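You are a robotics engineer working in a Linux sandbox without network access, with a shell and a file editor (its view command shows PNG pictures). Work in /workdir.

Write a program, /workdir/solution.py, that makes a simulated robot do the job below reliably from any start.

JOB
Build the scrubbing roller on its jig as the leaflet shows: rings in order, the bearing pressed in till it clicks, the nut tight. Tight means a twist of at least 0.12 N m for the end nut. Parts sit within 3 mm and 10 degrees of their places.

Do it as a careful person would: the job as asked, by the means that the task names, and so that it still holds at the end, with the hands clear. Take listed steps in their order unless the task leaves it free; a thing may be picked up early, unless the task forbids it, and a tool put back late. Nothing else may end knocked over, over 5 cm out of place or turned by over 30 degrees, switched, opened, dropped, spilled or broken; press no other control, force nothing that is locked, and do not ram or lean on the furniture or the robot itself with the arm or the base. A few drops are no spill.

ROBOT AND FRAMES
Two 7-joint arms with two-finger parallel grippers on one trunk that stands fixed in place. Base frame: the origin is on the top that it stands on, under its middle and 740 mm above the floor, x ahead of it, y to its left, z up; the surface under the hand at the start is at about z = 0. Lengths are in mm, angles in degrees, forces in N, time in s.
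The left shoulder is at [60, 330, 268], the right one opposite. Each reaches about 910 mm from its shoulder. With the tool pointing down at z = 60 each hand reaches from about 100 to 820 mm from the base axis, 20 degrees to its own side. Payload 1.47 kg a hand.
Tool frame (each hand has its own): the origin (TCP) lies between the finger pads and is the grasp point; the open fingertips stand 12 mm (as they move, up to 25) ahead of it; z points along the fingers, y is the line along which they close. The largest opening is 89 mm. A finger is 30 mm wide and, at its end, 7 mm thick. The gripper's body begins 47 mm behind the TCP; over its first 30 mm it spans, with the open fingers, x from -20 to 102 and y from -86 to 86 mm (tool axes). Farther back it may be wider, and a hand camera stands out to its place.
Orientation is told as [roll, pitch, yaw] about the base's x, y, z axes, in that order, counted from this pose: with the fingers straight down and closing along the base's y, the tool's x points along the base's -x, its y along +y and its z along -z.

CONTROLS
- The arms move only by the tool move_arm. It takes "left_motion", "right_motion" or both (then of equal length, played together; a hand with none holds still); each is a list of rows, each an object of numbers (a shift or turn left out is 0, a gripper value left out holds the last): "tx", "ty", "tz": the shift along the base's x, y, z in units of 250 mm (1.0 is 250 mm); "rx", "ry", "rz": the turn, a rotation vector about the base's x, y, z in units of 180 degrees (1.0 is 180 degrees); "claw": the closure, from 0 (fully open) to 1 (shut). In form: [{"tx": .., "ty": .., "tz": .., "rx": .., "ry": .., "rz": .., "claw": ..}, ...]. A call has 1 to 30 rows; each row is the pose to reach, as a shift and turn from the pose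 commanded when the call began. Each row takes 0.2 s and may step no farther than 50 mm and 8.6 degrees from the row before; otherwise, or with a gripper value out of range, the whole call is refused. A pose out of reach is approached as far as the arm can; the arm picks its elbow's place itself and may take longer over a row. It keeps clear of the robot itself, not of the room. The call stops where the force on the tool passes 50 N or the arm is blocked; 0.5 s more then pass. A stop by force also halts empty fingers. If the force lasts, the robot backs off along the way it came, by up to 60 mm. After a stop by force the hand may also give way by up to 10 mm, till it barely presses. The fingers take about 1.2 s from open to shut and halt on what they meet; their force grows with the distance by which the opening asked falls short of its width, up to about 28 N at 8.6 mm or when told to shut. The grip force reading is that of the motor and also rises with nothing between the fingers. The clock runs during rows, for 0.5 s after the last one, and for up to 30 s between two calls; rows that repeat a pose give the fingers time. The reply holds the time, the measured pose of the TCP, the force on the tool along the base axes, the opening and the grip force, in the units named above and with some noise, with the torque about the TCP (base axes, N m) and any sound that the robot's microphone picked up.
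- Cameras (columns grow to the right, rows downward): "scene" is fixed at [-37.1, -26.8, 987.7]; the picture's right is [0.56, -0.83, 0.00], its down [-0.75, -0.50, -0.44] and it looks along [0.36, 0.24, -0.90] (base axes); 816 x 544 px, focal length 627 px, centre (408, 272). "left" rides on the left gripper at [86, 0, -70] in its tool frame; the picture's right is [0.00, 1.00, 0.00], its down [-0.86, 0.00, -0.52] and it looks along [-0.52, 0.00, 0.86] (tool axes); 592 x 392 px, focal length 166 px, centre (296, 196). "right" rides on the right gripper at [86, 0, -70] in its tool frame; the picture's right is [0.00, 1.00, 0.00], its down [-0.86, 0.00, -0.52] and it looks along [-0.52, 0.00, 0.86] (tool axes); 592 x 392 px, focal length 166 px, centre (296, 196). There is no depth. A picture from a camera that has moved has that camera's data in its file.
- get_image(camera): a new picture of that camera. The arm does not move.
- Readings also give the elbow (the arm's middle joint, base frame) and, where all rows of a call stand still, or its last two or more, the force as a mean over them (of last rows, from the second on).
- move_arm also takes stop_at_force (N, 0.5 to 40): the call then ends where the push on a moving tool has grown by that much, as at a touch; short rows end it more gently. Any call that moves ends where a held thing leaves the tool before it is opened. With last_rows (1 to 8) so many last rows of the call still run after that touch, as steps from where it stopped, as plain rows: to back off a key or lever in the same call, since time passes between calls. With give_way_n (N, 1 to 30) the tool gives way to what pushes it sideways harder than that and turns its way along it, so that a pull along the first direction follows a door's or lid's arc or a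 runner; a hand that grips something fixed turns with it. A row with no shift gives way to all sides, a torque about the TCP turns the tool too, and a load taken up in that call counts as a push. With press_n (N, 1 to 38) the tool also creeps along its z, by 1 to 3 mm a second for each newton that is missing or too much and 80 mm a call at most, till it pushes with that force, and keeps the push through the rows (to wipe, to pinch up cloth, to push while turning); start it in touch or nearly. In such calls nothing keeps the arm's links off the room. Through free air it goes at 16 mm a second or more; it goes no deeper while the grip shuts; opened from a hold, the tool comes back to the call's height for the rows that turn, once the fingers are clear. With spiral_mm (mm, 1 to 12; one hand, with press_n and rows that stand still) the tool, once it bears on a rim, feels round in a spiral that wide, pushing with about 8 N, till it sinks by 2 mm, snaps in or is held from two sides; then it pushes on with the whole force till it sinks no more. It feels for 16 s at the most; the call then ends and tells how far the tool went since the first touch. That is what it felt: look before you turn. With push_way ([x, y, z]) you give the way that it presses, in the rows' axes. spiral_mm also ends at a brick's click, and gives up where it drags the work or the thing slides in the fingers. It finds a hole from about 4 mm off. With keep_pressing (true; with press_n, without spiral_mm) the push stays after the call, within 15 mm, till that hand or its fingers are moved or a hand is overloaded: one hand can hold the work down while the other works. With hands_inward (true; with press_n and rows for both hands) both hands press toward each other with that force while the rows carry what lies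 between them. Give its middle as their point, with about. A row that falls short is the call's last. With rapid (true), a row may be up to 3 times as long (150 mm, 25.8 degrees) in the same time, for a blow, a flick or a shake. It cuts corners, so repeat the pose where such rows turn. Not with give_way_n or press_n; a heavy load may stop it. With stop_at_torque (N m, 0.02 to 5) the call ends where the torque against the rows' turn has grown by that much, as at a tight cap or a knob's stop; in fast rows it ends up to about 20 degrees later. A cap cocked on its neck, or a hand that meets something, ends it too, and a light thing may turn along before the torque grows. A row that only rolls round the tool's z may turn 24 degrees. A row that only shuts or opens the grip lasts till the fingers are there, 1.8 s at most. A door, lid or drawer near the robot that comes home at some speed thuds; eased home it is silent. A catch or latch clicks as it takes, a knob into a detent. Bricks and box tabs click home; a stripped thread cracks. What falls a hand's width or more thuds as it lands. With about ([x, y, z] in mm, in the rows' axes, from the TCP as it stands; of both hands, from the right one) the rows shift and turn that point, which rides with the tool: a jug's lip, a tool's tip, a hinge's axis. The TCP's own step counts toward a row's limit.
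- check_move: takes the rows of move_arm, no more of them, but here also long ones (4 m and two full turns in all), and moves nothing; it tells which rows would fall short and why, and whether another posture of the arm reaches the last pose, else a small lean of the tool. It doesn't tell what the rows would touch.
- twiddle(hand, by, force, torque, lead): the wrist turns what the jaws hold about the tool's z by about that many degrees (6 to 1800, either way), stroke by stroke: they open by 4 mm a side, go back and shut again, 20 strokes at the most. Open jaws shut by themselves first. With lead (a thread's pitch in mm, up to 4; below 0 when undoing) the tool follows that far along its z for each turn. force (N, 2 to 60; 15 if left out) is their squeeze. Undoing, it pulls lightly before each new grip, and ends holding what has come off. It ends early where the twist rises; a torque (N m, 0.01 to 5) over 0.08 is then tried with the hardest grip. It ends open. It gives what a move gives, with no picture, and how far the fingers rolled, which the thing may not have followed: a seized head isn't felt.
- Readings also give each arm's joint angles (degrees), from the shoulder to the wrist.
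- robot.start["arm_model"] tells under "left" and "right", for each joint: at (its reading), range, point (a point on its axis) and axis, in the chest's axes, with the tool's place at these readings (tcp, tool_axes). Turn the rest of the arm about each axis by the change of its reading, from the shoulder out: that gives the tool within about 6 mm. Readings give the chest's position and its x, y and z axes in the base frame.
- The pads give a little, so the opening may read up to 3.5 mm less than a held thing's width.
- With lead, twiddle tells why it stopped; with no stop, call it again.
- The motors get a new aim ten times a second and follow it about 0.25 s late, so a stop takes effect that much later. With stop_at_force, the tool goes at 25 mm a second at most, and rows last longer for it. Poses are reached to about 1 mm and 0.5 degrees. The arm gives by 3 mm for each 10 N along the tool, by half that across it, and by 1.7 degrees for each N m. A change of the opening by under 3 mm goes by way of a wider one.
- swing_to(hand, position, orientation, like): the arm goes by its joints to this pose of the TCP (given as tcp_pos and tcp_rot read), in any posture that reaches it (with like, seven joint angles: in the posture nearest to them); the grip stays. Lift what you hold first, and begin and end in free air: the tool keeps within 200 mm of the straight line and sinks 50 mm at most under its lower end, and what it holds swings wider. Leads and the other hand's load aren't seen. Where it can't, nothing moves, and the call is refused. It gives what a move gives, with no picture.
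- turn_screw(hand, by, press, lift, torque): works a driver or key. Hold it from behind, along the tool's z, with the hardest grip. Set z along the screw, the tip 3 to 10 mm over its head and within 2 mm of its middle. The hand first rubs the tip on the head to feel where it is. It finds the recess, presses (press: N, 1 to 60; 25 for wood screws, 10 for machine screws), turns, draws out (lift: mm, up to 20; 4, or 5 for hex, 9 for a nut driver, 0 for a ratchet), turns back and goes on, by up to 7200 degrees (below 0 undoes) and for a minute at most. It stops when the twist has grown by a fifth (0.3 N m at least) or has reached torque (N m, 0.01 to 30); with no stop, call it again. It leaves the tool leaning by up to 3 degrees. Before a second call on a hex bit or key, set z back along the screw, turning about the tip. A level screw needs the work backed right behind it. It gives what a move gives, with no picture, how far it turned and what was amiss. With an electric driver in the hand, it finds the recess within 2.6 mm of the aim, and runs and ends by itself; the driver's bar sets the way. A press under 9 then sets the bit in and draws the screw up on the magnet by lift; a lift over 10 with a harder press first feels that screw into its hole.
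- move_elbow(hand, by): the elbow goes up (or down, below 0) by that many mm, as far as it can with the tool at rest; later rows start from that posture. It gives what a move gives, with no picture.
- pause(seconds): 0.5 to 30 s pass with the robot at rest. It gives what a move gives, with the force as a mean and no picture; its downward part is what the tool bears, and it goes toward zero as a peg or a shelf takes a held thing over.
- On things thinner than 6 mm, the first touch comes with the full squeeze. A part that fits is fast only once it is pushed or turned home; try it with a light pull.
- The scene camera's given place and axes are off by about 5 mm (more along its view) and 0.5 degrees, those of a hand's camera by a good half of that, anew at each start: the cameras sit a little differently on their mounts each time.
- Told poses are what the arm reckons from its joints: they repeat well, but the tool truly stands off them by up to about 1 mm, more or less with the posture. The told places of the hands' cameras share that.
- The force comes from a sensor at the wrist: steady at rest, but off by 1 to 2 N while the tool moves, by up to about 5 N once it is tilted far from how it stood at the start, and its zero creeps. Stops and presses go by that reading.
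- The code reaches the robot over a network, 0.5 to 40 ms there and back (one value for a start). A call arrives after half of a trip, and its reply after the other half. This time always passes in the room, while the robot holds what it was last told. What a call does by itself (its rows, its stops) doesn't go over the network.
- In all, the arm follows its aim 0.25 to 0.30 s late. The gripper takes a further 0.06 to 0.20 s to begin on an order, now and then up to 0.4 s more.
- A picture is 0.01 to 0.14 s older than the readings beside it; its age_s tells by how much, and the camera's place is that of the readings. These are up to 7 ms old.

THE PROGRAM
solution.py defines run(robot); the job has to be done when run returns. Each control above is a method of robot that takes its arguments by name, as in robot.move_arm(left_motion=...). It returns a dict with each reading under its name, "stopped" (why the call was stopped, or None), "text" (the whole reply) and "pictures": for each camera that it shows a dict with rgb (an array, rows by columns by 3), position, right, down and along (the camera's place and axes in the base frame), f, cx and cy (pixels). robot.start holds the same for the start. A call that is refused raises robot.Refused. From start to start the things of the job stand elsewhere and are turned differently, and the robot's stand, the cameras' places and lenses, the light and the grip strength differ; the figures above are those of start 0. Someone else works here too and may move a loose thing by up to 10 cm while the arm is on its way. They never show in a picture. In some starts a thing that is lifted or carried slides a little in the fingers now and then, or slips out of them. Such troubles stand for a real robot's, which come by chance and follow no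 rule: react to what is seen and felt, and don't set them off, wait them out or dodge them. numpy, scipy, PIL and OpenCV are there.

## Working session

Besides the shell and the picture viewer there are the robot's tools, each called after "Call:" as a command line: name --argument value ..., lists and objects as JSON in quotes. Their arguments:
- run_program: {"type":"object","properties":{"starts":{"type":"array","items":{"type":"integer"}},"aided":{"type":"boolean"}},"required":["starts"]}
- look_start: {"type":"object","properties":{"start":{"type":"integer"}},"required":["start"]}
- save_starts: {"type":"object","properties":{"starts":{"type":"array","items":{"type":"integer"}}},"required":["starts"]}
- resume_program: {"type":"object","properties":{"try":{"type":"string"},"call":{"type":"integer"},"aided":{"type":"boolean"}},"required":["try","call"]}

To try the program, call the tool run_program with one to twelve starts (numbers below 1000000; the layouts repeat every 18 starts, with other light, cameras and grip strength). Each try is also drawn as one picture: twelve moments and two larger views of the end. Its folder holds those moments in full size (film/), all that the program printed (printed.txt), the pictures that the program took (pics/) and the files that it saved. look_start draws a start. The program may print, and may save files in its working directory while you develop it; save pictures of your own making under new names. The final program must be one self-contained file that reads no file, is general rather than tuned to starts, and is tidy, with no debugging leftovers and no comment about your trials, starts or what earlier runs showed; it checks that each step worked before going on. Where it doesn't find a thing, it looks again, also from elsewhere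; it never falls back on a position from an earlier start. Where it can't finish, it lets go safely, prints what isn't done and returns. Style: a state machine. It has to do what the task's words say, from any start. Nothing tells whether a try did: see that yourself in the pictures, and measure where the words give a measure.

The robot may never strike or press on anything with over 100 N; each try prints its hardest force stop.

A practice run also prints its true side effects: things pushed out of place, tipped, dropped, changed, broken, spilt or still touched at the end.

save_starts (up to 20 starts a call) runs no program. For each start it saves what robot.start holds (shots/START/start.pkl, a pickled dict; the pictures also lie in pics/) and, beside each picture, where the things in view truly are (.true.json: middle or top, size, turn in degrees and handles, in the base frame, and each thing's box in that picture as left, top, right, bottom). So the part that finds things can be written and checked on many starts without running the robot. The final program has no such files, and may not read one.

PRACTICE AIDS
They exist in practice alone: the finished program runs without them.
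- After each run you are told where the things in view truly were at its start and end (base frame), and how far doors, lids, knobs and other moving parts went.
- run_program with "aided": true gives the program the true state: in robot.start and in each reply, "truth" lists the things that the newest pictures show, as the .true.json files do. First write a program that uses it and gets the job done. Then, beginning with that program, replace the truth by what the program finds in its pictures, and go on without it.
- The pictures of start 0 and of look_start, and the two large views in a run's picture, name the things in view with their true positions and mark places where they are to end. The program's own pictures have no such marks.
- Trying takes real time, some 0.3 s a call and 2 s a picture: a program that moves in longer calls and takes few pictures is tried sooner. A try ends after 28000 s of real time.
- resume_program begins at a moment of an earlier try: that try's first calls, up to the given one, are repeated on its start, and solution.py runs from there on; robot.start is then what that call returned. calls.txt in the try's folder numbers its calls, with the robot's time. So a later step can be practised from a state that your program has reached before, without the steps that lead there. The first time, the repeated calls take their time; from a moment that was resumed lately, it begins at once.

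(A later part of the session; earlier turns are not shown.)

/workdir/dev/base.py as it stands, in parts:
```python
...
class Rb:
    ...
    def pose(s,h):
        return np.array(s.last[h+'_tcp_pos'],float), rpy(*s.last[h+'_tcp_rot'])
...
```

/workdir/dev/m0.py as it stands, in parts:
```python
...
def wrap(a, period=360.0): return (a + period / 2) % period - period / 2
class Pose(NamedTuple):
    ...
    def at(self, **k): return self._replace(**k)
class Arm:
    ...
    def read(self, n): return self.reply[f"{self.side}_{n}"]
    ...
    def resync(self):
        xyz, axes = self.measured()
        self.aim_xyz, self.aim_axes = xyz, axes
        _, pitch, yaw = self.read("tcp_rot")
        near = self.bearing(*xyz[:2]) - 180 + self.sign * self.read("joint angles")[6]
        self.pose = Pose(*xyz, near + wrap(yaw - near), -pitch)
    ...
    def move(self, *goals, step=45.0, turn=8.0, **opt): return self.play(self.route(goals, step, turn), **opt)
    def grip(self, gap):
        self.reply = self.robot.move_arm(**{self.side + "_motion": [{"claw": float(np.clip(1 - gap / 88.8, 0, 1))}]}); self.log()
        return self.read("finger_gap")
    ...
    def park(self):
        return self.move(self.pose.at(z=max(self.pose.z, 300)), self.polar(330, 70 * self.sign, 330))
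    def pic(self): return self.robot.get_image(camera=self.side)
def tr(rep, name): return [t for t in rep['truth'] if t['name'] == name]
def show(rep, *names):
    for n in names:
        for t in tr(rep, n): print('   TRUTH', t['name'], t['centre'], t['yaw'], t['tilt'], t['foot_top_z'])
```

Call:
resume_program --try "runs/009_start7" --call 197 --aided true

```text
start 7: the program ran to its end; ended at 325 s after 21 calls; force stops 0; side effects: roller foam is still touched; picture: runs/010_start7/film.png
truly, at the start (base frame, mm): roller core middle [334.0, 84.0, 94.0], turned 120.0 degrees; climbing ring middle [249.0, 466.0, 8.0], turned 149.0 degrees; blue brush ring middle [491.0, -92.0, 9.0], turned 99.0 degrees; yellow brush ring middle [227.0, 48.0, 9.0], turned -94.0 degrees; blue brush ring middle [452.0, 330.0, 9.0], turned 67.0 degrees; blue brush ring middle [321.0, 331.0, 9.0], turned 81.0 degrees; yellow brush ring middle [355.0, -32.0, 9.0], turned -99.0 degrees; blue brush ring middle [349.0, 430.0, 9.0], turned -160.0 degrees; climbing ring middle [355.0, -135.0, 8.0], turned -79.0 degrees; end disc middle [448.0, 71.0, 8.0], turned -119.0 degrees; roller bearing middle [358.0, 563.0, 4.0], turned -108.0 degrees; end nut middle [459.0, 201.0, 8.0], turned -74.0 degrees; roller leaflet middle [620.0, 220.0, 133.0], turned -90.0 degrees; carton of skimmer baskets middle [655.0, -200.0, 70.0], turned -94.0 degrees
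truly, at the end (base frame, mm): roller core middle [350.0, 200.0, 108.0], turned -85.0 degrees; climbing ring middle [213.0, 504.0, 8.0], turned 149.0 degrees; blue brush ring middle [350.0, 200.0, 43.0], turned -85.0 degrees; yellow brush ring middle [350.0, 200.0, 61.0], turned 154.0 degrees; blue brush ring middle [350.0, 200.0, 79.0], turned -86.0 degrees; blue brush ring middle [350.0, 200.0, 97.0], turned -19.0 degrees; yellow brush ring middle [350.0, 200.0, 115.0], turned 101.0 degrees; blue brush ring middle [360.0, 406.0, 9.0], turned -171.0 degrees; climbing ring middle [350.0, 200.0, 132.0], turned 101.0 degrees; end disc middle [493.0, 141.0, 8.0], turned -66.0 degrees; roller bearing middle [358.0, 563.0, 4.0], turned -108.0 degrees; end nut middle [459.0, 201.0, 8.0], turned -74.0 degrees; roller leaflet middle [620.0, 220.0, 133.0], turned -90.0 degrees; valve lid middle [459.0, 905.0, 28.0], turned -90.0 degrees
disc [493.0, 141.0, 8.0] -66.0 0 [0.0, 16.0]
   TRUTH roller core [350.0, 200.0, 108.0] -90.0 0 [14.0, 202.0]
  313.9 r [350.0, 200.0, 190.0, -90.0, 0.0] -> [352.2, 198.3, 189.7] [0.0, 0.0, -89.8] F [0.1, 0.1, 0.0] T [-0.01, 0.01, 0.01] gap 31.3 0.1 
   TRUTH end disc [493.0, 141.0, 8.0] -66.0 0 [0.0, 16.0]
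   TRUTH roller core [350.0, 200.0, 108.0] -90.0 0 [14.0, 202.0]
  315.3 r [350.0, 200.0, 190.0, -82.0, 0.0] -> [352.0, 198.6, 183.5] [0.0, 0.0, -81.8] F [-0.2, 0.0, -0.2] T [0.01, -0.02, 0.01] gap 31.3 0.0 
   TRUTH end disc [493.0, 141.0, 8.0] -66.0 0 [0.0, 16.0]
   TRUTH roller core [350.0, 200.0, 108.0] -90.0 0 [14.0, 202.0]
  316.7 r [352.0, 198.6, 183.5, -73.8, 0.0] -> [352.3, 198.4, 176.2] [0.0, -0.1, -73.8] F [0.1, 0.1, 0.0] T [0.0, 0.03, 0.01] gap 31.3 0.0 
   TRUTH end disc [493.0, 141.0, 8.0] -66.0 0 [0.0, 16.0]
   TRUTH roller core [350.0, 200.0, 108.0] -90.0 0 [14.0, 202.0]
  318.1 r [352.3, 198.4, 176.2, -65.8, 0.1] -> [351.7, 198.3, 169.1] [0.0, -0.1, -65.9] F [0.2, 0.2, 0.0] T [-0.03, 0.03, 0.01] gap 31.3 0.1 
   TRUTH end disc [493.0, 141.0, 8.0] -66.0 0 [0.0, 16.0]
   TRUTH roller core [350.0, 200.0, 108.0] -90.0 0 [14.0, 202.0]
  319.5 r [351.7, 198.3, 169.1, -57.9, 0.1] -> [352.3, 198.7, 164.9] [0.1, 0.0, -58.0] F [0.1, -0.8, 3.7] T [-0.04, 0.05, 0.0] gap 31.3 0.5 
   TRUTH end disc [493.0, 141.0, 8.0] -66.0 0 [0.0, 16.0]
   TRUTH roller core [350.0, 200.0, 108.0] -90.0 0 [14.0, 202.0]
  320.9 r [352.3, 198.7, 164.9, -50.0, 0.0] -> [352.2, 198.9, 164.8] [0.0, -0.1, -50.1] F [0.6, -1.1, 5.7] T [-0.05, 0.05, -0.01] gap 31.3 0.7 
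   TRUTH end disc [493.0, 141.0, 8.0] -66.0 0 [0.0, 16.0]
   TRUTH roller core [350.0, 200.0, 108.0] -87.0 0 [14.0, 202.0]
  322.3 r [352.2, 198.9, 164.8, -42.1, 0.1] -> [351.6, 198.7, 165.0] [0.0, 0.1, -42.2] F [-0.1, 1.3, 4.0] T [-0.03, 0.04, -0.03] gap 31.3 0.3 
   TRUTH end disc [493.0, 141.0, 8.0] -66.0 0 [0.0, 16.0]
   TRUTH roller core [350.0, 200.0, 108.0] -85.0 0 [14.0, 202.0]
  323.6 r [351.6, 198.7, 165.0, -34.2, -0.1] -> [352.0, 198.4, 165.0] [0.2, 0.1, -34.0] F [0.3, 1.0, 4.1] T [-0.04, 0.02, -0.04] gap 31.3 0.1 
   TRUTH end disc [493.0, 141.0, 8.0] -66.0 0 [0.0, 16.0]
   TRUTH roller core [350.0, 200.0, 108.0] -85.0 0 [14.0, 202.0]
  325.0 r [352.0, 198.4, 165.0, -26.0, -0.1] -> [353.4, 198.6, 164.9] [-0.1, 0.0, -26.0] F [1.3, -0.6, 4.5] T [-0.02, -0.09, -0.04] gap 31.3 0.3 
   TRUTH end disc [493.0, 141.0, 8.0] -66.0 0 [0.0, 16.0]
   TRUTH roller core [350.0, 200.0, 108.0] -85.0 0 [14.0, 202.0]
```

```bash
cd /workdir; head -5 runs/010_start7/printed.txt | cut -c1-300; sed -n '145,160p;192,202p' runs/010_start7/calls.txt; echo; sed -n '145,160p' runs/009_start7/calls.txt
```

```text
  308.6 r [350.0, 200.0, 232.0, -90.0, 0.0] -> [351.8, 197.8, 231.9] [-0.1, -0.1, -89.9] F [-0.1, 0.0, -0.2] T [0.01, 0.0, 0.01] gap 31.3 0.1 
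   TRUTH end disc [493.0, 141.0, 8.0] -66.0 0 [0.0, 16.0]
   TRUTH roller core [350.0, 200.0, 108.0] -90.0 0 [14.0, 202.0]
  313.9 r [350.0, 200.0, 190.0, -90.0, 0.0] -> [352.2, 198.3, 189.7] [0.0, 0.0, -89.8] F [0.1, 0.1, 0.0] T [-0.01, 0.01, 0.01] gap 31.3 0.1 
   TRUTH end disc [493.0, 141.0, 8.0] -66.0 0 [0.0, 16.0]
145 230.0 s get_image
146 230.7 s move_arm
147 233.4 s move_arm
148 234.6 s move_arm
149 235.5 s move_arm
150 240.2 s move_arm
151 243.4 s move_arm
152 245.3 s move_arm
153 246.9 s move_arm
154 246.9 s get_image
155 247.8 s move_arm
156 249.2 s move_arm
157 249.2 s get_image
158 251.1 s move_arm
159 253.0 s move_arm
160 253.9 s move_arm
192 301.2 s get_image
193 302.0 s move_arm
194 303.3 s move_arm
195 303.4 s get_image
196 305.3 s move_arm
197 307.6 s move_arm
198 308.6 s move_arm
199 308.6 s get_image
200 313.2 s move_arm
201 313.9 s move_arm
202 313.9 s get_image

145 230.0 s get_image
146 230.7 s move_arm
147 233.4 s move_arm
148 234.6 s move_arm
149 235.5 s move_arm
150 240.2 s move_arm
151 243.4 s move_arm
152 245.3 s move_arm
153 246.9 s move_arm
154 246.9 s get_image
155 247.8 s move_arm
156 249.2 s move_arm
157 249.2 s get_image
158 251.1 s move_arm
159 254.5 s move_arm
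160 255.2 s move_arm
```

View /workdir/runs/010_start7/film.png

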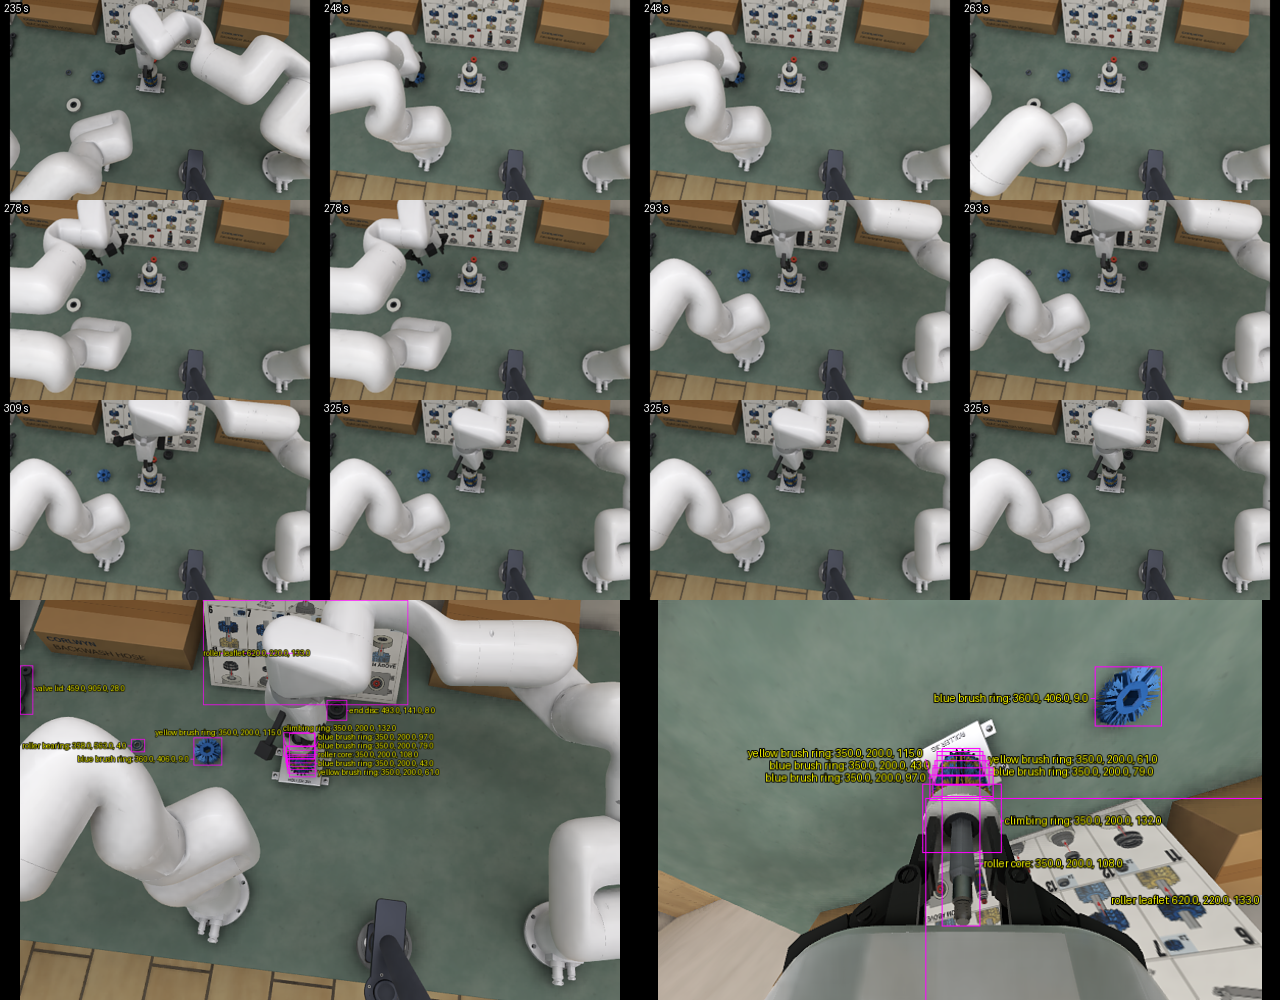

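```bash
cd /workdir; cat > dev/x.py <<'E'
J=(350,200)
def loose(rep,name): return [t for t in tr(rep,name) if t['centre'][2]<40 and math.hypot(t['centre'][0]-J[0],t['centre'][1]-J[1])>30]
def bring(a,name,yaw0,z,w,Q,sq=12,sym=60):
    for k in range(5):
        rep=a.robot.get_image(camera='scene'); ts=loose(rep,name) or loose(a.pic(),name)
        t=ts[0]
        for i in range(3):
            P=Pose(*t['centre'][:2],z,yaw0+wrap(t['yaw']-yaw0,sym))
            if i==0: a.move(a.pose.at(z=260),P.at(z=260),gap=w+20)
            a.move(P.at(z=70))
            t2=loose(a.pic(),name)[0]
            if t2['centre']==t['centre']: break
            t=t2
        a.move(P); a.grip(w-sq); a.pic()
        if a.move(P.at(z=260)) and a.move(Q) and a.read('finger_gap')>w-4: return
E
cat > dev/e8.py <<'E'
def run(robot):
    L,R=Arm(robot,'left'),Arm(robot,'right')
    R.park()
    Q=Pose(*J,260,-210)
    for (n,top) in (('blue brush ring',140),('climbing ring',158)):
        bring(L,n,-100,23,57,Q)
        L.move(Q.at(z=230)); L.move(Q.at(z=top+24),step=5,stop_at_force=5); L.grip(80); L.move(Q); show(L.pic(),n)
    L.park()
    Q=Pose(*J,260,-90)
    bring(R,'end disc',-19,24,43,Q,sym=20)
    R.move(Q.at(z=232)); show(R.pic(),'end disc','roller core')
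    R.move(Q.at(z=190),step=2,stop_at_force=4); show(R.pic(),'end disc','roller core')
    for i in range(6):
        p=R.pose
        R.move(p.at(yaw=p.yaw+8),turn=2,press_n=4,stop_at_torque=0.15); R.resync(); show(R.pic(),'end disc','roller core')
    R.grip(70); R.move(Q); show(R.pic(),'end disc','roller core')
    bring(R,'end nut',-19,23,27,Q,sym=20)
    R.move(Pose(459,201,260,-19),Pose(459,201,24,-19)); R.grip(50); R.move(Pose(459,201,260,-19))
    R.park()
    Q=Pose(*J,260,-210)
    bring(L,'roller bearing',-100,24.5,26,Q,sym=20)
    L.move(Q.at(z=232)); show(L.pic(),'end disc','roller core','roller bearing')
    L.move(Q.at(z=200),step=2,stop_at_force=4); show(L.pic(),'end disc','roller core','roller bearing')
    L.grip(45); L.move(Q.at(z=240)); show(L.pic(),'end disc','roller core','roller bearing')
    L.grip(14)
    L.move(Q.at(z=200),step=2,stop_at_force=4); show(L.pic(),'roller bearing')
    for f in (8,14,20,26,32,38):
        L.move(L.pose,press_n=f); L.resync(); show(L.pic(),'roller bearing')
        if 'click' in L.reply['text']: break
    L.move(Q); show(L.pic(),'end disc','roller core','roller bearing')
E
cat dev/m0.py dev/x.py dev/e8.py > solution.py
```

```text
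(no output)
```

Call:
resume_program --try "runs/008_start7" --call 149 --aided true

```text
start 7: the program ran to its end; ended at 405 s after 140 calls; force stops 5, the hardest at 77 N; side effects: none; picture: runs/011_start7/film.png
truly, at the start (base frame, mm): roller core middle [334.0, 84.0, 94.0], turned 120.0 degrees; climbing ring middle [249.0, 466.0, 8.0], turned 149.0 degrees; blue brush ring middle [491.0, -92.0, 9.0], turned 99.0 degrees; yellow brush ring middle [227.0, 48.0, 9.0], turned -94.0 degrees; blue brush ring middle [452.0, 330.0, 9.0], turned 67.0 degrees; blue brush ring middle [321.0, 331.0, 9.0], turned 81.0 degrees; yellow brush ring middle [355.0, -32.0, 9.0], turned -99.0 degrees; blue brush ring middle [349.0, 430.0, 9.0], turned -160.0 degrees; climbing ring middle [355.0, -135.0, 8.0], turned -79.0 degrees; end disc middle [448.0, 71.0, 8.0], turned -119.0 degrees; roller bearing middle [358.0, 563.0, 4.0], turned -108.0 degrees; end nut middle [459.0, 201.0, 8.0], turned -74.0 degrees; roller leaflet middle [620.0, 220.0, 133.0], turned -90.0 degrees; carton of skimmer baskets middle [655.0, -200.0, 70.0], turned -94.0 degrees
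truly, at the end (base frame, mm): roller core middle [350.0, 200.0, 108.0], turned -90.0 degrees; climbing ring middle [350.0, 200.0, 166.0], turned 29.0 degrees; blue brush ring middle [350.0, 200.0, 43.0], turned -90.0 degrees; yellow brush ring middle [350.0, 200.0, 61.0], turned 149.0 degrees; blue brush ring middle [350.0, 200.0, 79.0], turned -91.0 degrees; blue brush ring middle [350.0, 200.0, 97.0], turned -31.0 degrees; yellow brush ring middle [350.0, 200.0, 115.0], turned 89.0 degrees; blue brush ring middle [350.0, 200.0, 149.0], turned 89.0 degrees; climbing ring middle [350.0, 200.0, 132.0], turned 91.0 degrees; end disc middle [350.0, 200.0, 182.0], turned -150.0 degrees; roller bearing middle [350.0, 200.0, 189.0], turned 151.0 degrees; end nut middle [430.0, 198.0, 8.0], turned -110.0 degrees; roller leaflet middle [620.0, 220.0, 133.0], turned -90.0 degrees
 -0.02, 0.0] gap 45.1 0.0 
  394.4 l [350.0, 200.0, 240.0, -210.0, 0.0] -> [349.0, 200.1, 239.6] [-0.3, -0.1, 150.0] F [-0.2, 0.3, -0.2] T [-0.05, -0.04, -0.01] gap 44.7 0.1 
   TRUTH end disc [350.0, 200.0, 182.0] -150.0 1 [174.0, 191.0]
   TRUTH roller core [350.0, 200.0, 108.0] -90.0 0 [14.0, 202.0]
   TRUTH roller bearing [350.0, 200.0, 190.0] 150.0 1 [186.0, 194.0]
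  395.8 l  -> [349.3, 200.0, 239.8] [-0.3, -0.1, 150.0] F [-0.2, 0.2, -0.2] T [-0.03, -0.03, 0.0] gap 14.1 0.0 
  398.9 l [350.0, 200.0, 200.0, -210.0, 0.0] -> [349.8, 199.5, 219.0] [-0.3, -0.1, 150.0] F [0.1, 0.3, 0.6] T [-0.06, 0.0, -0.01] gap 14.1 0.0 ["stopped in row 13 (left hand): the force on the tool changed by as much as was asked; the commanded pose now lies on the row's line, as far along as the tool got"]
   TRUTH roller bearing [350.0, 200.0, 190.0] 151.0 0 [186.0, 194.0]
  399.7 l [349.8, 199.5, 219.0, -210.0, 0.1] -> [350.0, 199.6, 218.5] [-0.1, -0.1, 150.0] F [-0.8, 0.0, 4.7] T [-0.14, -0.03, -0.02] gap 14.1 0.0 
   TRUTH roller bearing [350.0, 200.0, 189.0] 151.0 0 [185.0, 193.0]
  400.5 l [350.0, 199.6, 218.5, -210.0, 0.1] -> [351.1, 199.2, 217.5] [0.0, 0.0, 150.0] F [-1.8, 0.8, 9.4] T [0.01, 0.05, -0.01] gap 14.1 0.1 ['heard: snap']
   TRUTH roller bearing [352.0, 199.0, 188.0] 151.0 1 [184.0, 193.0]
  401.3 l [351.1, 199.2, 217.5, -210.0, 0.0] -> [351.5, 199.0, 217.5] [0.2, 0.3, 150.0] F [-2.7, 1.6, 15.6] T [0.04, 0.04, -0.01] gap 14.1 0.0 
   TRUTH roller bearing [352.0, 199.0, 188.0] 151.0 1 [184.0, 193.0]
  402.1 l [351.5, 199.0, 217.5, -210.0, -0.3] -> [352.6, 198.8, 217.5] [0.1, 0.5, 150.1] F [-4.0, 2.4, 22.6] T [0.0, 0.19, -0.01] gap 14.5 0.7 
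   TRUTH roller bearing [353.0, 198.0, 188.0] 151.0 1 [184.0, 193.0]
  402.9 l [352.6, 198.8, 217.5, -209.9, -0.5] -> [353.3, 198.5, 217.5] [0.0, 0.7, 150.1] F [-4.9, 2.5, 27.9] T [0.05, 0.18, 0.0] gap 14.5 1.3 
   TRUTH roller bearing [354.0, 198.0, 188.0] 151.0 1 [184.0, 193.0]
  403.7 l [353.3, 198.5, 217.5, -209.9, -0.7] -> [354.2, 197.7, 217.7] [0.0, 0.8, 150.1] F [-5.7, 3.6, 34.8] T [0.11, 0.27, -0.01] gap 14.7 2.4 
   TRUTH roller bearing [355.0, 197.0, 188.0] 151.0 1 [184.0, 193.0]
  404.6 l [350.0, 200.0, 260.0, -210.0, 0.0] -> [345.2, 202.1, 240.3] [-0.2, -0.8, 150.1] F [0.0, 0.0, -0.1] T [0.01, -0.01, 0.0] gap 14.1 0.0 
   TRUTH end disc [350.0, 200.0, 182.0] -150.0 1 [174.0, 191.0]
   TRUTH roller core [350.0, 200.0, 108.0] -90.0 0 [14.0, 202.0]
   TRUTH roller bearing [350.0, 200.0, 189.0] 151.0 1 [184.0, 193.0]
```

```bash
cd /workdir; sed -e 's/the force on the tool changed by as much as was asked; the commanded pose now lies on the row.s line, as far along as the tool got/FORCE/' runs/011_start7/printed.txt | cut -c1-300 | head -130
```

```text
  243.4 r [172.9, -640.1, 330.0, -250.0, 0.0] -> [173.3, -639.8, 330.4] [-0.2, 0.4, 110.0] F [0.3, 0.2, 0.0] T [-0.01, 0.04, 0.01] gap 80.0 0.0 
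  245.8 l [350.0, 430.0, 260.0, -100.0, 0.0] -> [350.0, 429.1, 259.4] [-0.1, 0.0, -100.2] F [-0.1, -0.2, -0.1] T [0.02, -0.02, 0.0] gap 77.7 0.1 
  247.3 l [350.0, 430.0, 70.0, -100.0, 0.0] -> [350.3, 429.9, 70.6] [-0.1, -0.3, -100.2] F [-0.2, 0.4, -0.1] T [-0.06, -0.06, 0.01] gap 77.7 0.0 
  248.3 l [350.0, 430.0, 23.0, -100.0, 0.0] -> [350.4, 430.1, 23.1] [0.0, 0.2, -100.2] F [0.1, 0.2, 0.2] T [-0.02, 0.0, 0.0] gap 77.7 0.1 
  249.7 l  -> [350.0, 430.0, 23.0] [0.0, 0.2, -100.2] F [0.0, 0.0, -0.1] T [-0.01, -0.02, 0.0] gap 56.1 22.6 
  251.5 l [350.0, 430.0, 260.0, -100.0, 0.0] -> [349.6, 429.8, 259.9] [-0.1, 0.2, -100.2] F [0.1, 0.2, -0.6] T [-0.02, 0.01, 0.0] gap 56.1 23.3 
  254.9 l [350.0, 200.0, 260.0, -210.0, 0.0] -> [350.2, 199.6, 260.6] [0.2, 0.3, 150.2] F [0.1, 0.2, -0.3] T [-0.02, 0.0, 0.0] gap 56.1 23.3 
  255.7 l [350.0, 200.0, 230.0, -210.0, 0.0] -> [349.9, 200.2, 230.5] [0.2, 0.3, 150.2] F [-0.1, 0.3, -0.6] T [-0.03, -0.02, 0.0] gap 56.1 23.0 
  259.0 l [350.0, 200.0, 164.0, -210.0, 0.0] -> [350.2, 199.9, 164.4] [0.2, 0.3, 150.2] F [0.0, 0.3, -0.3] T [-0.04, -0.01, 0.0] gap 56.1 23.0 
  260.4 l  -> [350.2, 199.9, 164.3] [0.2, 0.3, 150.2] F [0.1, -0.1, -0.2] T [0.01, 0.0, 0.0] gap 80.0 0.0 
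  261.5 l [350.0, 200.0, 260.0, -210.0, 0.0] -> [350.4, 200.1, 260.3] [0.2, 0.4, 150.2] F [-0.3, 0.1, -0.5] T [-0.02, -0.05, 0.0] gap 80.0 0.1 
   TRUTH blue brush ring [350.0, 200.0, 43.0] -90.0 0 [34.0, 52.0]
   TRUTH blue brush ring [350.0, 200.0, 79.0] -91.0 0 [70.0, 88.0]
   TRUTH blue brush ring [350.0, 200.0, 97.0] -29.0 0 [88.0, 106.0]
   TRUTH blue brush ring [350.0, 200.0, 149.0] 90.0 0 [140.0, 158.0]
  265.4 l [213.0, 504.0, 260.0, -91.0, 0.0] -> [213.1, 503.8, 260.1] [0.3, -0.1, -90.9] F [-0.2, 0.2, -0.1] T [-0.02, -0.04, 0.01] gap 77.3 0.0 
  266.9 l [213.0, 504.0, 70.0, -91.0, 0.0] -> [212.9, 503.8, 70.5] [0.2, -0.2, -91.1] F [0.2, 0.2, -0.1] T [-0.01, -0.01, 0.0] gap 77.3 0.1 
  267.9 l [213.0, 504.0, 23.0, -91.0, 0.0] -> [212.6, 503.9, 22.8] [0.2, -0.1, -91.1] F [0.0, 0.4, -0.1] T [-0.05, -0.01, 0.01] gap 77.3 0.1 
  269.3 l  -> [213.6, 504.1, 22.8] [0.2, -0.1, -91.1] F [-0.4, 0.6, -0.2] T [-0.08, -0.05, 0.0] gap 57.1 23.8 
  271.2 l [213.0, 504.0, 260.0, -91.0, 0.0] -> [213.2, 503.4, 260.2] [0.0, 0.1, -91.0] F [-0.1, -0.2, -0.3] T [0.01, -0.03, 0.01] gap 57.1 24.5 
  274.7 l [350.0, 200.0, 260.0, -210.0, 0.0] -> [349.9, 199.7, 260.3] [-0.1, 0.1, 150.0] F [0.0, 0.0, -0.4] T [0.0, -0.02, 0.01] gap 57.1 23.7 
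  275.5 l [350.0, 200.0, 230.0, -210.0, 0.0] -> [350.5, 199.9, 229.8] [0.0, 0.1, 150.2] F [-0.5, 0.3, -0.4] T [-0.03, -0.07, 0.0] gap 57.1 23.8 
  278.0 l [350.0, 200.0, 182.0, -210.0, 0.0] -> [350.4, 199.8, 182.0] [0.0, 0.0, 150.2] F [0.2, -0.3, -0.2] T [0.01, 0.01, 0.0] gap 57.1 24.3 
  279.4 l  -> [350.4, 199.8, 182.0] [0.0, 0.0, 150.2] F [0.1, 0.1, -0.1] T [-0.01, 0.01, 0.01] gap 80.0 0.1 
  280.3 l [350.0, 200.0, 260.0, -210.0, 0.0] -> [350.3, 200.5, 260.7] [0.0, 0.2, 150.2] F [0.0, 0.2, 0.2] T [-0.03, -0.01, 0.01] gap 80.0 0.0 
   TRUTH climbing ring [350.0, 200.0, 166.0] 30.0 0 [158.0, 174.0]
   TRUTH climbing ring [350.0, 200.0, 132.0] 90.0 0 [124.0, 140.0]
  283.9 l [172.9, 640.1, 330.0, -110.0, 0.0] -> [172.9, 640.0, 330.4] [0.2, 0.3, -109.9] F [0.2, 0.0, -0.2] T [0.01, 0.02, 0.0] gap 80.0 0.1 
  291.5 r [448.0, 71.0, 260.0, -19.0, 0.0] -> [448.4, 71.4, 260.3] [-0.3, 0.1, -18.9] F [0.0, 0.3, 0.1] T [-0.04, 0.02, 0.0] gap 63.2 0.0 
  293.1 r [448.0, 71.0, 70.0, -19.0, 0.0] -> [448.3, 71.9, 70.3] [-0.3, 0.2, -18.9] F [0.2, 0.3, 0.0] T [-0.03, 0.04, 0.01] gap 63.2 0.0 
  294.1 r [448.0, 71.0, 24.0, -19.0, 0.0] -> [447.9, 71.6, 24.6] [-0.2, 0.2, -18.9] F [0.0, 0.1, 0.1] T [-0.01, 0.01, 0.0] gap 63.2 0.0 
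  295.4 r  -> [448.4, 70.7, 24.5] [-0.2, 0.1, -18.9] F [0.0, 0.1, -0.1] T [-0.02, 0.02, 0.01] gap 44.3 23.2 
  297.4 r [448.0, 71.0, 260.0, -19.0, 0.0] -> [448.7, 71.2, 260.7] [0.0, 0.1, -18.9] F [0.0, 0.2, -0.5] T [-0.01, -0.01, 0.01] gap 44.3 23.8 
  299.9 r [350.0, 200.0, 260.0, -90.0, 0.0] -> [350.5, 199.6, 260.4] [-0.1, 0.4, -89.8] F [0.3, 0.1, -0.5] T [-0.01, 0.04, 0.01] gap 44.3 24.0 
  300.6 r [350.0, 200.0, 232.0, -90.0, 0.0] -> [350.0, 200.3, 232.7] [0.0, 0.4, -89.8] F [0.1, 0.1, -0.5] T [-0.01, 0.02, 0.02] gap 44.3 24.0 
   TRUTH end disc [350.0, 201.0, 216.0] 170.0 0 [208.0, 224.0]
   TRUTH roller core [350.0, 200.0, 108.0] -90.0 0 [14.0, 202.0]
  304.6 r [350.0, 200.0, 192.0, -90.0, 0.0] -> [350.5, 199.9, 203.4] [-0.1, 0.3, -89.8] F [-0.2, 0.0, 0.4] T [-0.06, 0.03, 0.0] gap 44.3 23.8 ["stopped in row 17 (right hand): FORCE"]
   TRUTH end disc [350.0, 200.0, 187.0] 170.0 0 [179.0, 195.0]
   TRUTH roller core [350.0, 200.0, 108.0] -90.0 0 [14.0, 202.0]
  305.9 r [350.5, 199.9, 203.4, -81.8, -0.3] -> [350.4, 200.3, 203.5] [0.2, 0.2, -81.9] F [-0.4, -0.9, 3.2] T [-0.03, 0.01, 0.0] gap 44.3 24.0 
   TRUTH end disc [350.0, 201.0, 187.0] 178.0 0 [179.0, 195.0]
   TRUTH roller core [350.0, 200.0, 108.0] -90.0 0 [14.0, 202.0]
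  307.3 r [350.4, 200.3, 203.5, -73.9, -0.2] -> [350.4, 199.9, 203.4] [-0.1, 0.2, -74.2] F [-0.2, -0.6, 3.6] T [-0.07, 0.02, 0.02] gap 44.3 23.5 
   TRUTH end disc [350.0, 200.0, 187.0] -174.0 0 [179.0, 195.0]
   TRUTH roller core [350.0, 200.0, 108.0] -90.0 0 [14.0, 202.0]
  308.7 r [350.4, 199.9, 203.4, -66.2, -0.2] -> [350.5, 200.3, 203.2] [0.0, 0.3, -65.8] F [0.0, -0.8, 3.6] T [-0.04, 0.04, 0.02] gap 44.3 23.6 
   TRUTH end disc [350.0, 201.0, 187.0] -166.0 0 [179.0, 195.0]
   TRUTH roller core [350.0, 200.0, 108.0] -90.0 0 [14.0, 202.0]
  310.1 r [350.5, 200.3, 203.2, -57.8, -0.3] -> [350.7, 200.4, 202.7] [0.1, 0.1, -58.2] F [0.0, -0.5, 3.0] T [-0.07, 0.04, 0.02] gap 44.3 23.5 
   TRUTH end disc [350.0, 201.0, 186.0] -158.0 0 [178.0, 195.0]
   TRUTH roller core [350.0, 200.0, 108.0] -90.0 0 [14.0, 202.0]
  311.5 r [350.7, 200.4, 202.7, -50.2, -0.1] -> [350.5, 199.7, 198.7] [0.1, 0.2, -50.1] F [0.3, -0.3, 0.7] T [-0.02, 0.03, 0.01] gap 44.3 24.0 
   TRUTH end disc [350.0, 200.0, 182.0] -150.0 0 [174.0, 191.0]
   TRUTH roller core [350.0, 200.0, 108.0] -90.0 0 [14.0, 202.0]
  312.9 r [350.5, 199.7, 198.7, -42.1, -0.2] -> [350.6, 199.8, 198.4] [0.0, 0.3, -42.2] F [0.6, -0.1, 3.6] T [-0.04, 0.02, -0.03] gap 44.3 23.8 
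   TRUTH end disc [350.0, 200.0, 182.0] -142.0 0 [174.0, 190.0]
   TRUTH roller core [350.0, 200.0, 108.0] -88.0 0 [14.0, 202.0]
  314.3 r  -> [350.7, 199.7, 196.4] [0.0, 0.3, -41.7] F [0.0, 0.2, -0.1] T [-0.02, 0.01, 0.01] gap 70.3 0.1 
  316.8 r [350.0, 200.0, 260.0, -90.0, 0.0] -> [349.0, 199.9, 257.8] [-0.1, -0.3, -89.9] F [0.1, 0.3, -0.2] T [-0.03, 0.02, 0.01] gap 70.3 0.1 
   TRUTH end disc [350.0, 200.0, 182.0] -142.0 0 [174.0, 190.0]
   TRUTH roller core [350.0, 200.0, 108.0] -88.0 0 [14.0, 202.0]
  320.2 r [459.0, 201.0, 260.0, -14.0, 0.0] -> [458.6, 200.7, 258.0] [-0.1, 0.1, -13.7] F [0.3, 0.5, 0.1] T [-0.07, 0.05, 0.01] gap 47.2 0.1 
  321.8 r [459.0, 201.0, 70.0, -14.0, 0.0] -> [456.3, 207.7, 97.4] [0.8, 6.0, -14.4] F [2.2, 5.4, 39.7] T [0.04, 3.72, -0.56] gap 47.2 0.0 
  322.7 r [459.0, 201.0, 23.0, -14.0, 0.0] -> [454.3, 210.5, 97.1] [1.1, 7.5, -14.0] F [-0.4, 1.6, 0.7] T [-0.17, 0.0, 0.01] gap 47.2 0.1 ['stopped in row 2 (right hand): the force on the tool passed its limit at 57 N (the readings are from after the stop); the commanded pose is now the measured one
  323.8 r  -> [456.8, 209.7, 97.0] [1.1, 5.8, -14.0] F [0.7, 0.6, 0.5] T [-0.07, 0.12, -0.01] gap 15.1 0.1 
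  325.2 r [459.0, 201.0, 260.0, -14.0, 0.0] -> [461.4, 199.9, 259.8] [0.3, -1.3, -14.1] F [0.3, 0.2, 0.1] T [-0.01, 0.04, 0.02] gap 15.1 0.0 
  327.8 r [350.0, 200.0, 260.0, -90.0, 0.0] -> [352.8, 198.7, 259.1] [0.2, -1.8, -90.1] F [0.6, 0.6, -0.1] T [-0.08, 0.07, 0.01] gap 15.1 0.0 
  331.1 r [459.0, 201.0, 260.0, -14.0, 0.0] -> [461.8, 200.3, 259.1] [0.2, -1.6, -13.8] F [0.6, 0.5, -0.3] T [-0.05, 0.09, 0.02] gap 47.2 0.0 
  332.7 r [459.0, 201.0, 70.0, -14.0, 0.0] -> [461.5, 207.2, 99.6] [1.0, 4.6, -14.9] F [4.6, 7.8, 40.1] T [-0.18, 3.95, -0.68] gap 47.2 0.1 
  333.6 r [459.0, 201.0, 23.0, -14.0, 0.0] -> [457.8, 209.7, 98.1] [1.1, 6.6, -14.6] F [-0.8, 1.1, 0.2] T [-0.1, -0.08, 0.03] gap 47.2 0.0 ['stopped in row 2 (right hand): the force on the tool passed its limit at 58 N (the readings are from after the stop); the commanded pose is now the measured on
  334.7 r  -> [461.3, 208.7, 99.5] [1.2, 5.5, -14.9] F [-0.2, 0.8, 3.3] T [-0.04, 0.32, -0.04] gap 15.1 0.1 
  336.1 r [459.0, 201.0, 260.0, -14.0, 0.0] -> [462.9, 199.1, 259.5] [0.3, -1.2, -14.2] F [0.9, 0.5, -0.2] T [-0.06, 0.13, 0.0] gap 15.1 0.1 
  337.2 r [459.0, 201.0, 260.0, -14.0, 0.0] -> [458.5, 201.4, 260.5] [0.0, -0.2, -13.9] F [0.4, 0.6, 0.2] T [-0.08, 0.06, 0.01] gap 47.2 0.1 
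  338.8 r [459.0, 201.0, 70.0, -14.0, 0.0] -> [457.2, 208.0, 98.3] [1.0, 5.5, -14.4] F [2.6, 5.1, 37.5] T [0.01, 3.59, -0.45] gap 47.2 0.1 
  339.7 r [459.0, 201.0, 23.0, -14.0, 0.0] -> [454.6, 210.5, 96.8] [1.2, 7.4, -13.9] F [0.3, 0.9, 0.3] T [-0.07, 0.09, 0.03] gap 47.2 0.1 ['stopped in row 2 (right hand): the force on the tool passed its limit at 55 N (the readings are from after the stop); the commanded pose is now the measured one
  341.0 r  -> [457.3, 209.4, 97.1] [1.4, 5.6, -14.3] F [0.5, 0.3, -0.4] T [-0.04, 0.04, -0.01] gap 15.1 0.1 
  342.4 r [459.0, 201.0, 260.0, -14.0, 0.0] -> [461.1, 199.9, 260.5] [0.3, -1.6, -14.2] F [0.1, 0.5, -0.1] T [-0.05, 0.01, 0.0] gap 15.1 0.1 
  344.9 r [350.0, 200.0, 260.0, -90.0, 0.0] -> [353.0, 198.8, 259.7] [0.4, -1.9, -90.1] F [0.1, 0.3, 0.1] T [-0.02, 0.0, 0.01] gap 15.1 0.2 
  348.4 r [459.0, 201.0, 260.0, -14.0, 0.0] -> [461.4, 199.3, 259.9] [0.1, -1.4, -14.0] F [0.6, 0.2, -0.3] T [-0.02, 0.1, 0.0] gap 47.2 0.0 
  349.9 r [459.0, 201.0, 70.0, -14.0, 0.0] -> [461.2, 206.7, 99.5] [0.8, 4.5, -15.5] F [6.2, 9.6, 38.1] T [-0.18, 4.03, -0.97] gap 47.2 0.0 
  350.8 r [459.0, 201.0, 23.0, -14.0, 0.0] -> [459.8, 208.2, 96.7] [0.6, 7.8, -15.7] F [0.6, 2.1, 0.6] T [-0.23, 0.05, 0.02] gap 47.2 0.8 ['stopped in row 2 (right hand): the force on the tool passed its limit at 71 N (the readings are from after the stop); the commanded pose is now the measured one
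  352.1 r  -> [460.9, 208.6, 98.2] [1.6, 5.1, -15.2] F [0.5, 0.3, -0.4] T [-0.02, 0.06, 0.0] gap 15.1 0.1 
  353.5 r [459.0, 201.0, 260.0, -14.0, 0.0] -> [461.3, 200.7, 260.8] [0.8, -2.6, -13.4] F [0.6, 0.1, -0.6] T [-0.01, 0.06, 0.0] gap 15.1 0.0 
  354.5 r [459.0, 201.0, 260.0, -14.0, 0.0] -> [457.9, 201.6, 259.6] [0.0, -0.2, -13.8] F [0.4, 0.3, 0.0] T [-0.03, 0.06, 0.01] gap 47.2 0.0 
  356.1 r [459.0, 201.0, 70.0, -14.0, 0.0] -> [456.7, 203.5, 73.7] [-0.1, 1.0, -14.0] F [1.6, 1.2, 2.8] T [-0.06, 0.12, -0.08] gap 47.2 0.2 
  357.1 r [459.0, 201.0, 23.0, -14.0, 0.0] -> [461.0, 200.8, 24.0] [-0.5, -0.2, -15.0] F [2.6, 4.2, 5.1] T [-0.25, 0.63, -0.46] gap 47.2 0.1 
  358.4 r  -> [461.2, 201.8, 25.3] [0.0, -0.9, -14.7] F [1.8, 3.4, 7.3] T [-0.16, 0.28, -0.32] gap 27.5 23.9 
  361.0 r [459.0, 201.0, 260.0, -14.0, 0.0] -> [460.6, 200.0, 255.9] [0.0, -1.1, -13.9] F [0.2, 0.1, -0.1] T [-0.01, 0.03, 0.01] gap 27.5 24.3 
  363.0 r [459.0, 201.0, 24.0, -19.0, 0.0] -> [451.0, 212.7, 89.1] [1.4, 8.2, -18.2] F [-2.2, 2.5, -1.3] T [-0.25, -0.12, -0.05] gap 27.5 23.6 ['stopped in row 7 (right hand): the force on the tool passed its limit at 77 N (the readings are from after the stop); the commanded pose is now the measure
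  364.4 r  -> [456.2, 212.2, 93.0] [1.9, 8.1, -18.6] F [0.2, 0.2, -0.2] T [-0.03, 0.06, 0.02] gap 50.4 0.1 
  366.5 r [459.0, 201.0, 260.0, -19.0, 0.0] -> [464.0, 200.5, 263.6] [0.4, -0.1, -19.8] F [0.2, 0.1, -0.3] T [-0.01, 0.04, 0.01] gap 50.4 0.1 
  377.6 r [172.9, -640.1, 330.0, -250.0, 0.0] -> [173.1, -639.5, 331.3] [0.3, 0.1, 110.5] F [0.2, 0.4, -0.3] T [-0.05, 0.03, 0.01] gap 50.4 0.0 
  379.7 l [358.0, 563.0, 260.0, -108.0, 0.0] -> [358.2, 562.9, 260.0] [-0.2, 0.2, -108.2] F [0.1, 0.1, 0.0] T [-0.02, 0.0, -0.01] gap 46.0 0.0 
  381.4 l [358.0, 563.0, 70.0, -108.0, 0.0] -> [357.5, 563.0, 70.2] [-0.1, 0.2, -108.1] F [0.0, 0.4, 0.0] T [-0.06, -0.02, -0.01] gap 46.0 0.0 
  382.4 l [358.0, 563.0, 24.5, -108.0, 0.0] -> [357.8, 563.3, 24.5] [-0.1, 0.1, -108.2] F [-0.1, -0.1, -0.1] T [0.01, -0.02, 0.01] gap 46.0 0.1 
  383.8 l  -> [358.3, 563.1, 25.3] [0.0, 0.2, -108.2] F [1.3, 0.3, 1.9] T [-0.08, -0.04, 0.02] gap 26.0 24.3 
  385.7 l [358.0, 563.0, 260.0, -108.0, 0.0] -> [357.7, 563.5, 260.1] [-0.1, 0.1, -108.2] F [-0.1, 0.2, -0.3] T [-0.03, -0.02, 0.0] gap 26.0 23.3 
  388.9 l [350.0, 200.0, 260.0, -210.0, 0.0] -> [349.4, 200.0, 260.6] [0.3, 0.4, 149.8] F [0.3, 0.4, -0.1] T [-0.05, 0.04, 0.0] gap 26.0 24.2 
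  389.6 l [350.0, 200.0, 232.0, -210.0, 0.0] -> [350.1, 200.2, 232.1] [0.3, 0.3, 150.0] F [-0.1, 0.3, -0.1] T [-0.03, -0.03, 0.0] gap 26.0 23.9 
   TRUTH end disc [350.0, 200.0, 182.0] -150.0 1 [174.0, 191.0]
   TRUTH roller core [350.0, 200.0, 108.0] -90.0 0 [14.0, 202.0]
   TRUTH roller bearing [350.0, 200.0, 211.0] 150.0 0 [207.0, 215.0]
  392.4 l [350.0, 200.0, 200.0, -210.0, 0.0] -> [350.4, 199.9, 215.6] [0.3, 0.4, 150.0] F [0.1, 0.1, 0.3] T [-0.05, 0.0, 0.0] gap 26.0 23.6 ["stopped in row 11 (left hand): FORCE"]
   TRUTH end disc [350.0, 200.0, 182.0] -150.0 0 [174.0, 190.0]
   TRUTH roller core [350.0, 200.0, 108.0] -90.0 0 [14.0, 202.0]
   TRUTH roller bearing [350.0, 200.0, 194.0] 150.0 0 [190.0, 198.0]
  393.6 l  -> [350.3, 199.9, 215.5] [0.3, 0.4, 150.0] F [-0.1, 0.4, 0.0] T [-0.05, -0.02, 0.0] gap 45.1 0.0 
  394.4 l [350.0, 200.0, 240.0, -210.0, 0.0] -> [349.0, 200.1, 239.6] [-0.3, -0.1, 150.0] F [-0.2, 0.3, -0.2] T [-0.05, -0.04, -0.01] gap 44.7 0.1 
   TRUTH end disc [350.0, 200.0, 182.0] -150.0 1 [174.0, 191.0]
   TRUTH roller core [350.0, 200.0, 108.0] -90.0 0 [14.0, 202.0]
   TRUTH roller bearing [350.0, 200.0, 190.0] 150.0 1 [186.0, 194.0]
  395.8 l  -> [349.3, 200.0, 239.8] [-0.3, -0.1, 150.0] F [-0.2, 0.2, -0.2] T [-0.03, -0.03, 0.0] gap 14.1 0.0 
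  398.9 l [350.0, 200.0, 200.0, -210.0, 0.0] -> [349.8, 199.5, 219.0] [-0.3, -0.1, 150.0] F [0.1, 0.3, 0.6] T [-0.06, 0.0, -0.01] gap 14.1 0.0 ["stopped in row 13 (left hand): FORCE"]
   TRUTH roller bearing [350.0, 200.0, 190.0] 151.0 0 [186.0, 194.0]
  399.7 l [349.8, 199.5, 219.0, -210.0, 0.1] -> [350.0, 199.6, 218.5] [-0.1, -0.1, 150.0] F [-0.8, 0.0, 4.7] T [-0.14, -0.03, -0.02] gap 14.1 0.0 
   TRUTH roller bearing [350.0, 200.0, 189.0] 151.0 0 [185.0, 193.0]
  400.5 l [350.0, 199.6, 218.5, -210.0, 0.1] -> [351.1, 199.2, 217.5] [0.0, 0.0, 150.0] F [-1.8, 0.8, 9.4] T [0.01, 0.05, -0.01] gap 14.1 0.1 ['heard: snap']
   TRUTH roller bearing [352.0, 199.0, 188.0] 151.0 1 [184.0, 193.0]
  401.3 l [351.1, 199.2, 217.5, -210.0, 0.0] -> [351.5, 199.0, 217.5] [0.2, 0.3, 150.0] F [-2.7, 1.6, 15.6] T [0.04, 0.04, -0.01] gap 14.1 0.0 
   TRUTH roller bearing [352.0, 199.0, 188.0] 151.0 1 [184.0, 193.0]
  402.1 l [351.5, 199.0, 217.5, -210.0, -0.3] -> [352.6, 198.8, 217.5] [0.1, 0.5, 150.1] F [-4.0, 2.4, 22.6] T [0.0, 0.19, -0.01] gap 14.5 0.7 
   TRUTH roller bearing [353.0, 198.0, 188.0] 151.0 1 [184.0, 193.0]
  402.9 l [352.6, 198.8, 217.5, -209.9, -0.5] -> [353.3, 198.5, 217.5] [0.0, 0.7, 150.1] F [-4.9, 2.5, 27.9] T [0.05, 0.18, 0.0] gap 14.5 1.3 
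   TRUTH roller bearing [354.0, 198.0, 188.0] 151.0 1 [184.0, 193.0]
  403.7 l [353.3, 198.5, 217.5, -209.9, -0.7] -> [354.2, 197.7, 217.7] [0.0, 0.8, 150.1] F [-5.7, 3.6, 34.8] T [0.11, 0.27, -0.01] gap 14.7 2.4 
   TRUTH roller bearing [355.0, 197.0, 188.0] 151.0 1 [184.0, 193.0]
  404.6 l [350.0, 200.0, 260.0, -210.0, 0.0] -> [345.2, 202.1, 240.3] [-0.2, -0.8, 150.1] F [0.0, 0.0, -0.1] T [0.01, -0.01, 0.0] gap 14.1 0.0 
   TRUTH end disc [350.0, 200.0, 182.0] -150.0 1 [174.0, 191.0]
   TRUTH roller core [350.0, 200.0, 108.0] -90.0 0 [14.0, 202.0]
```

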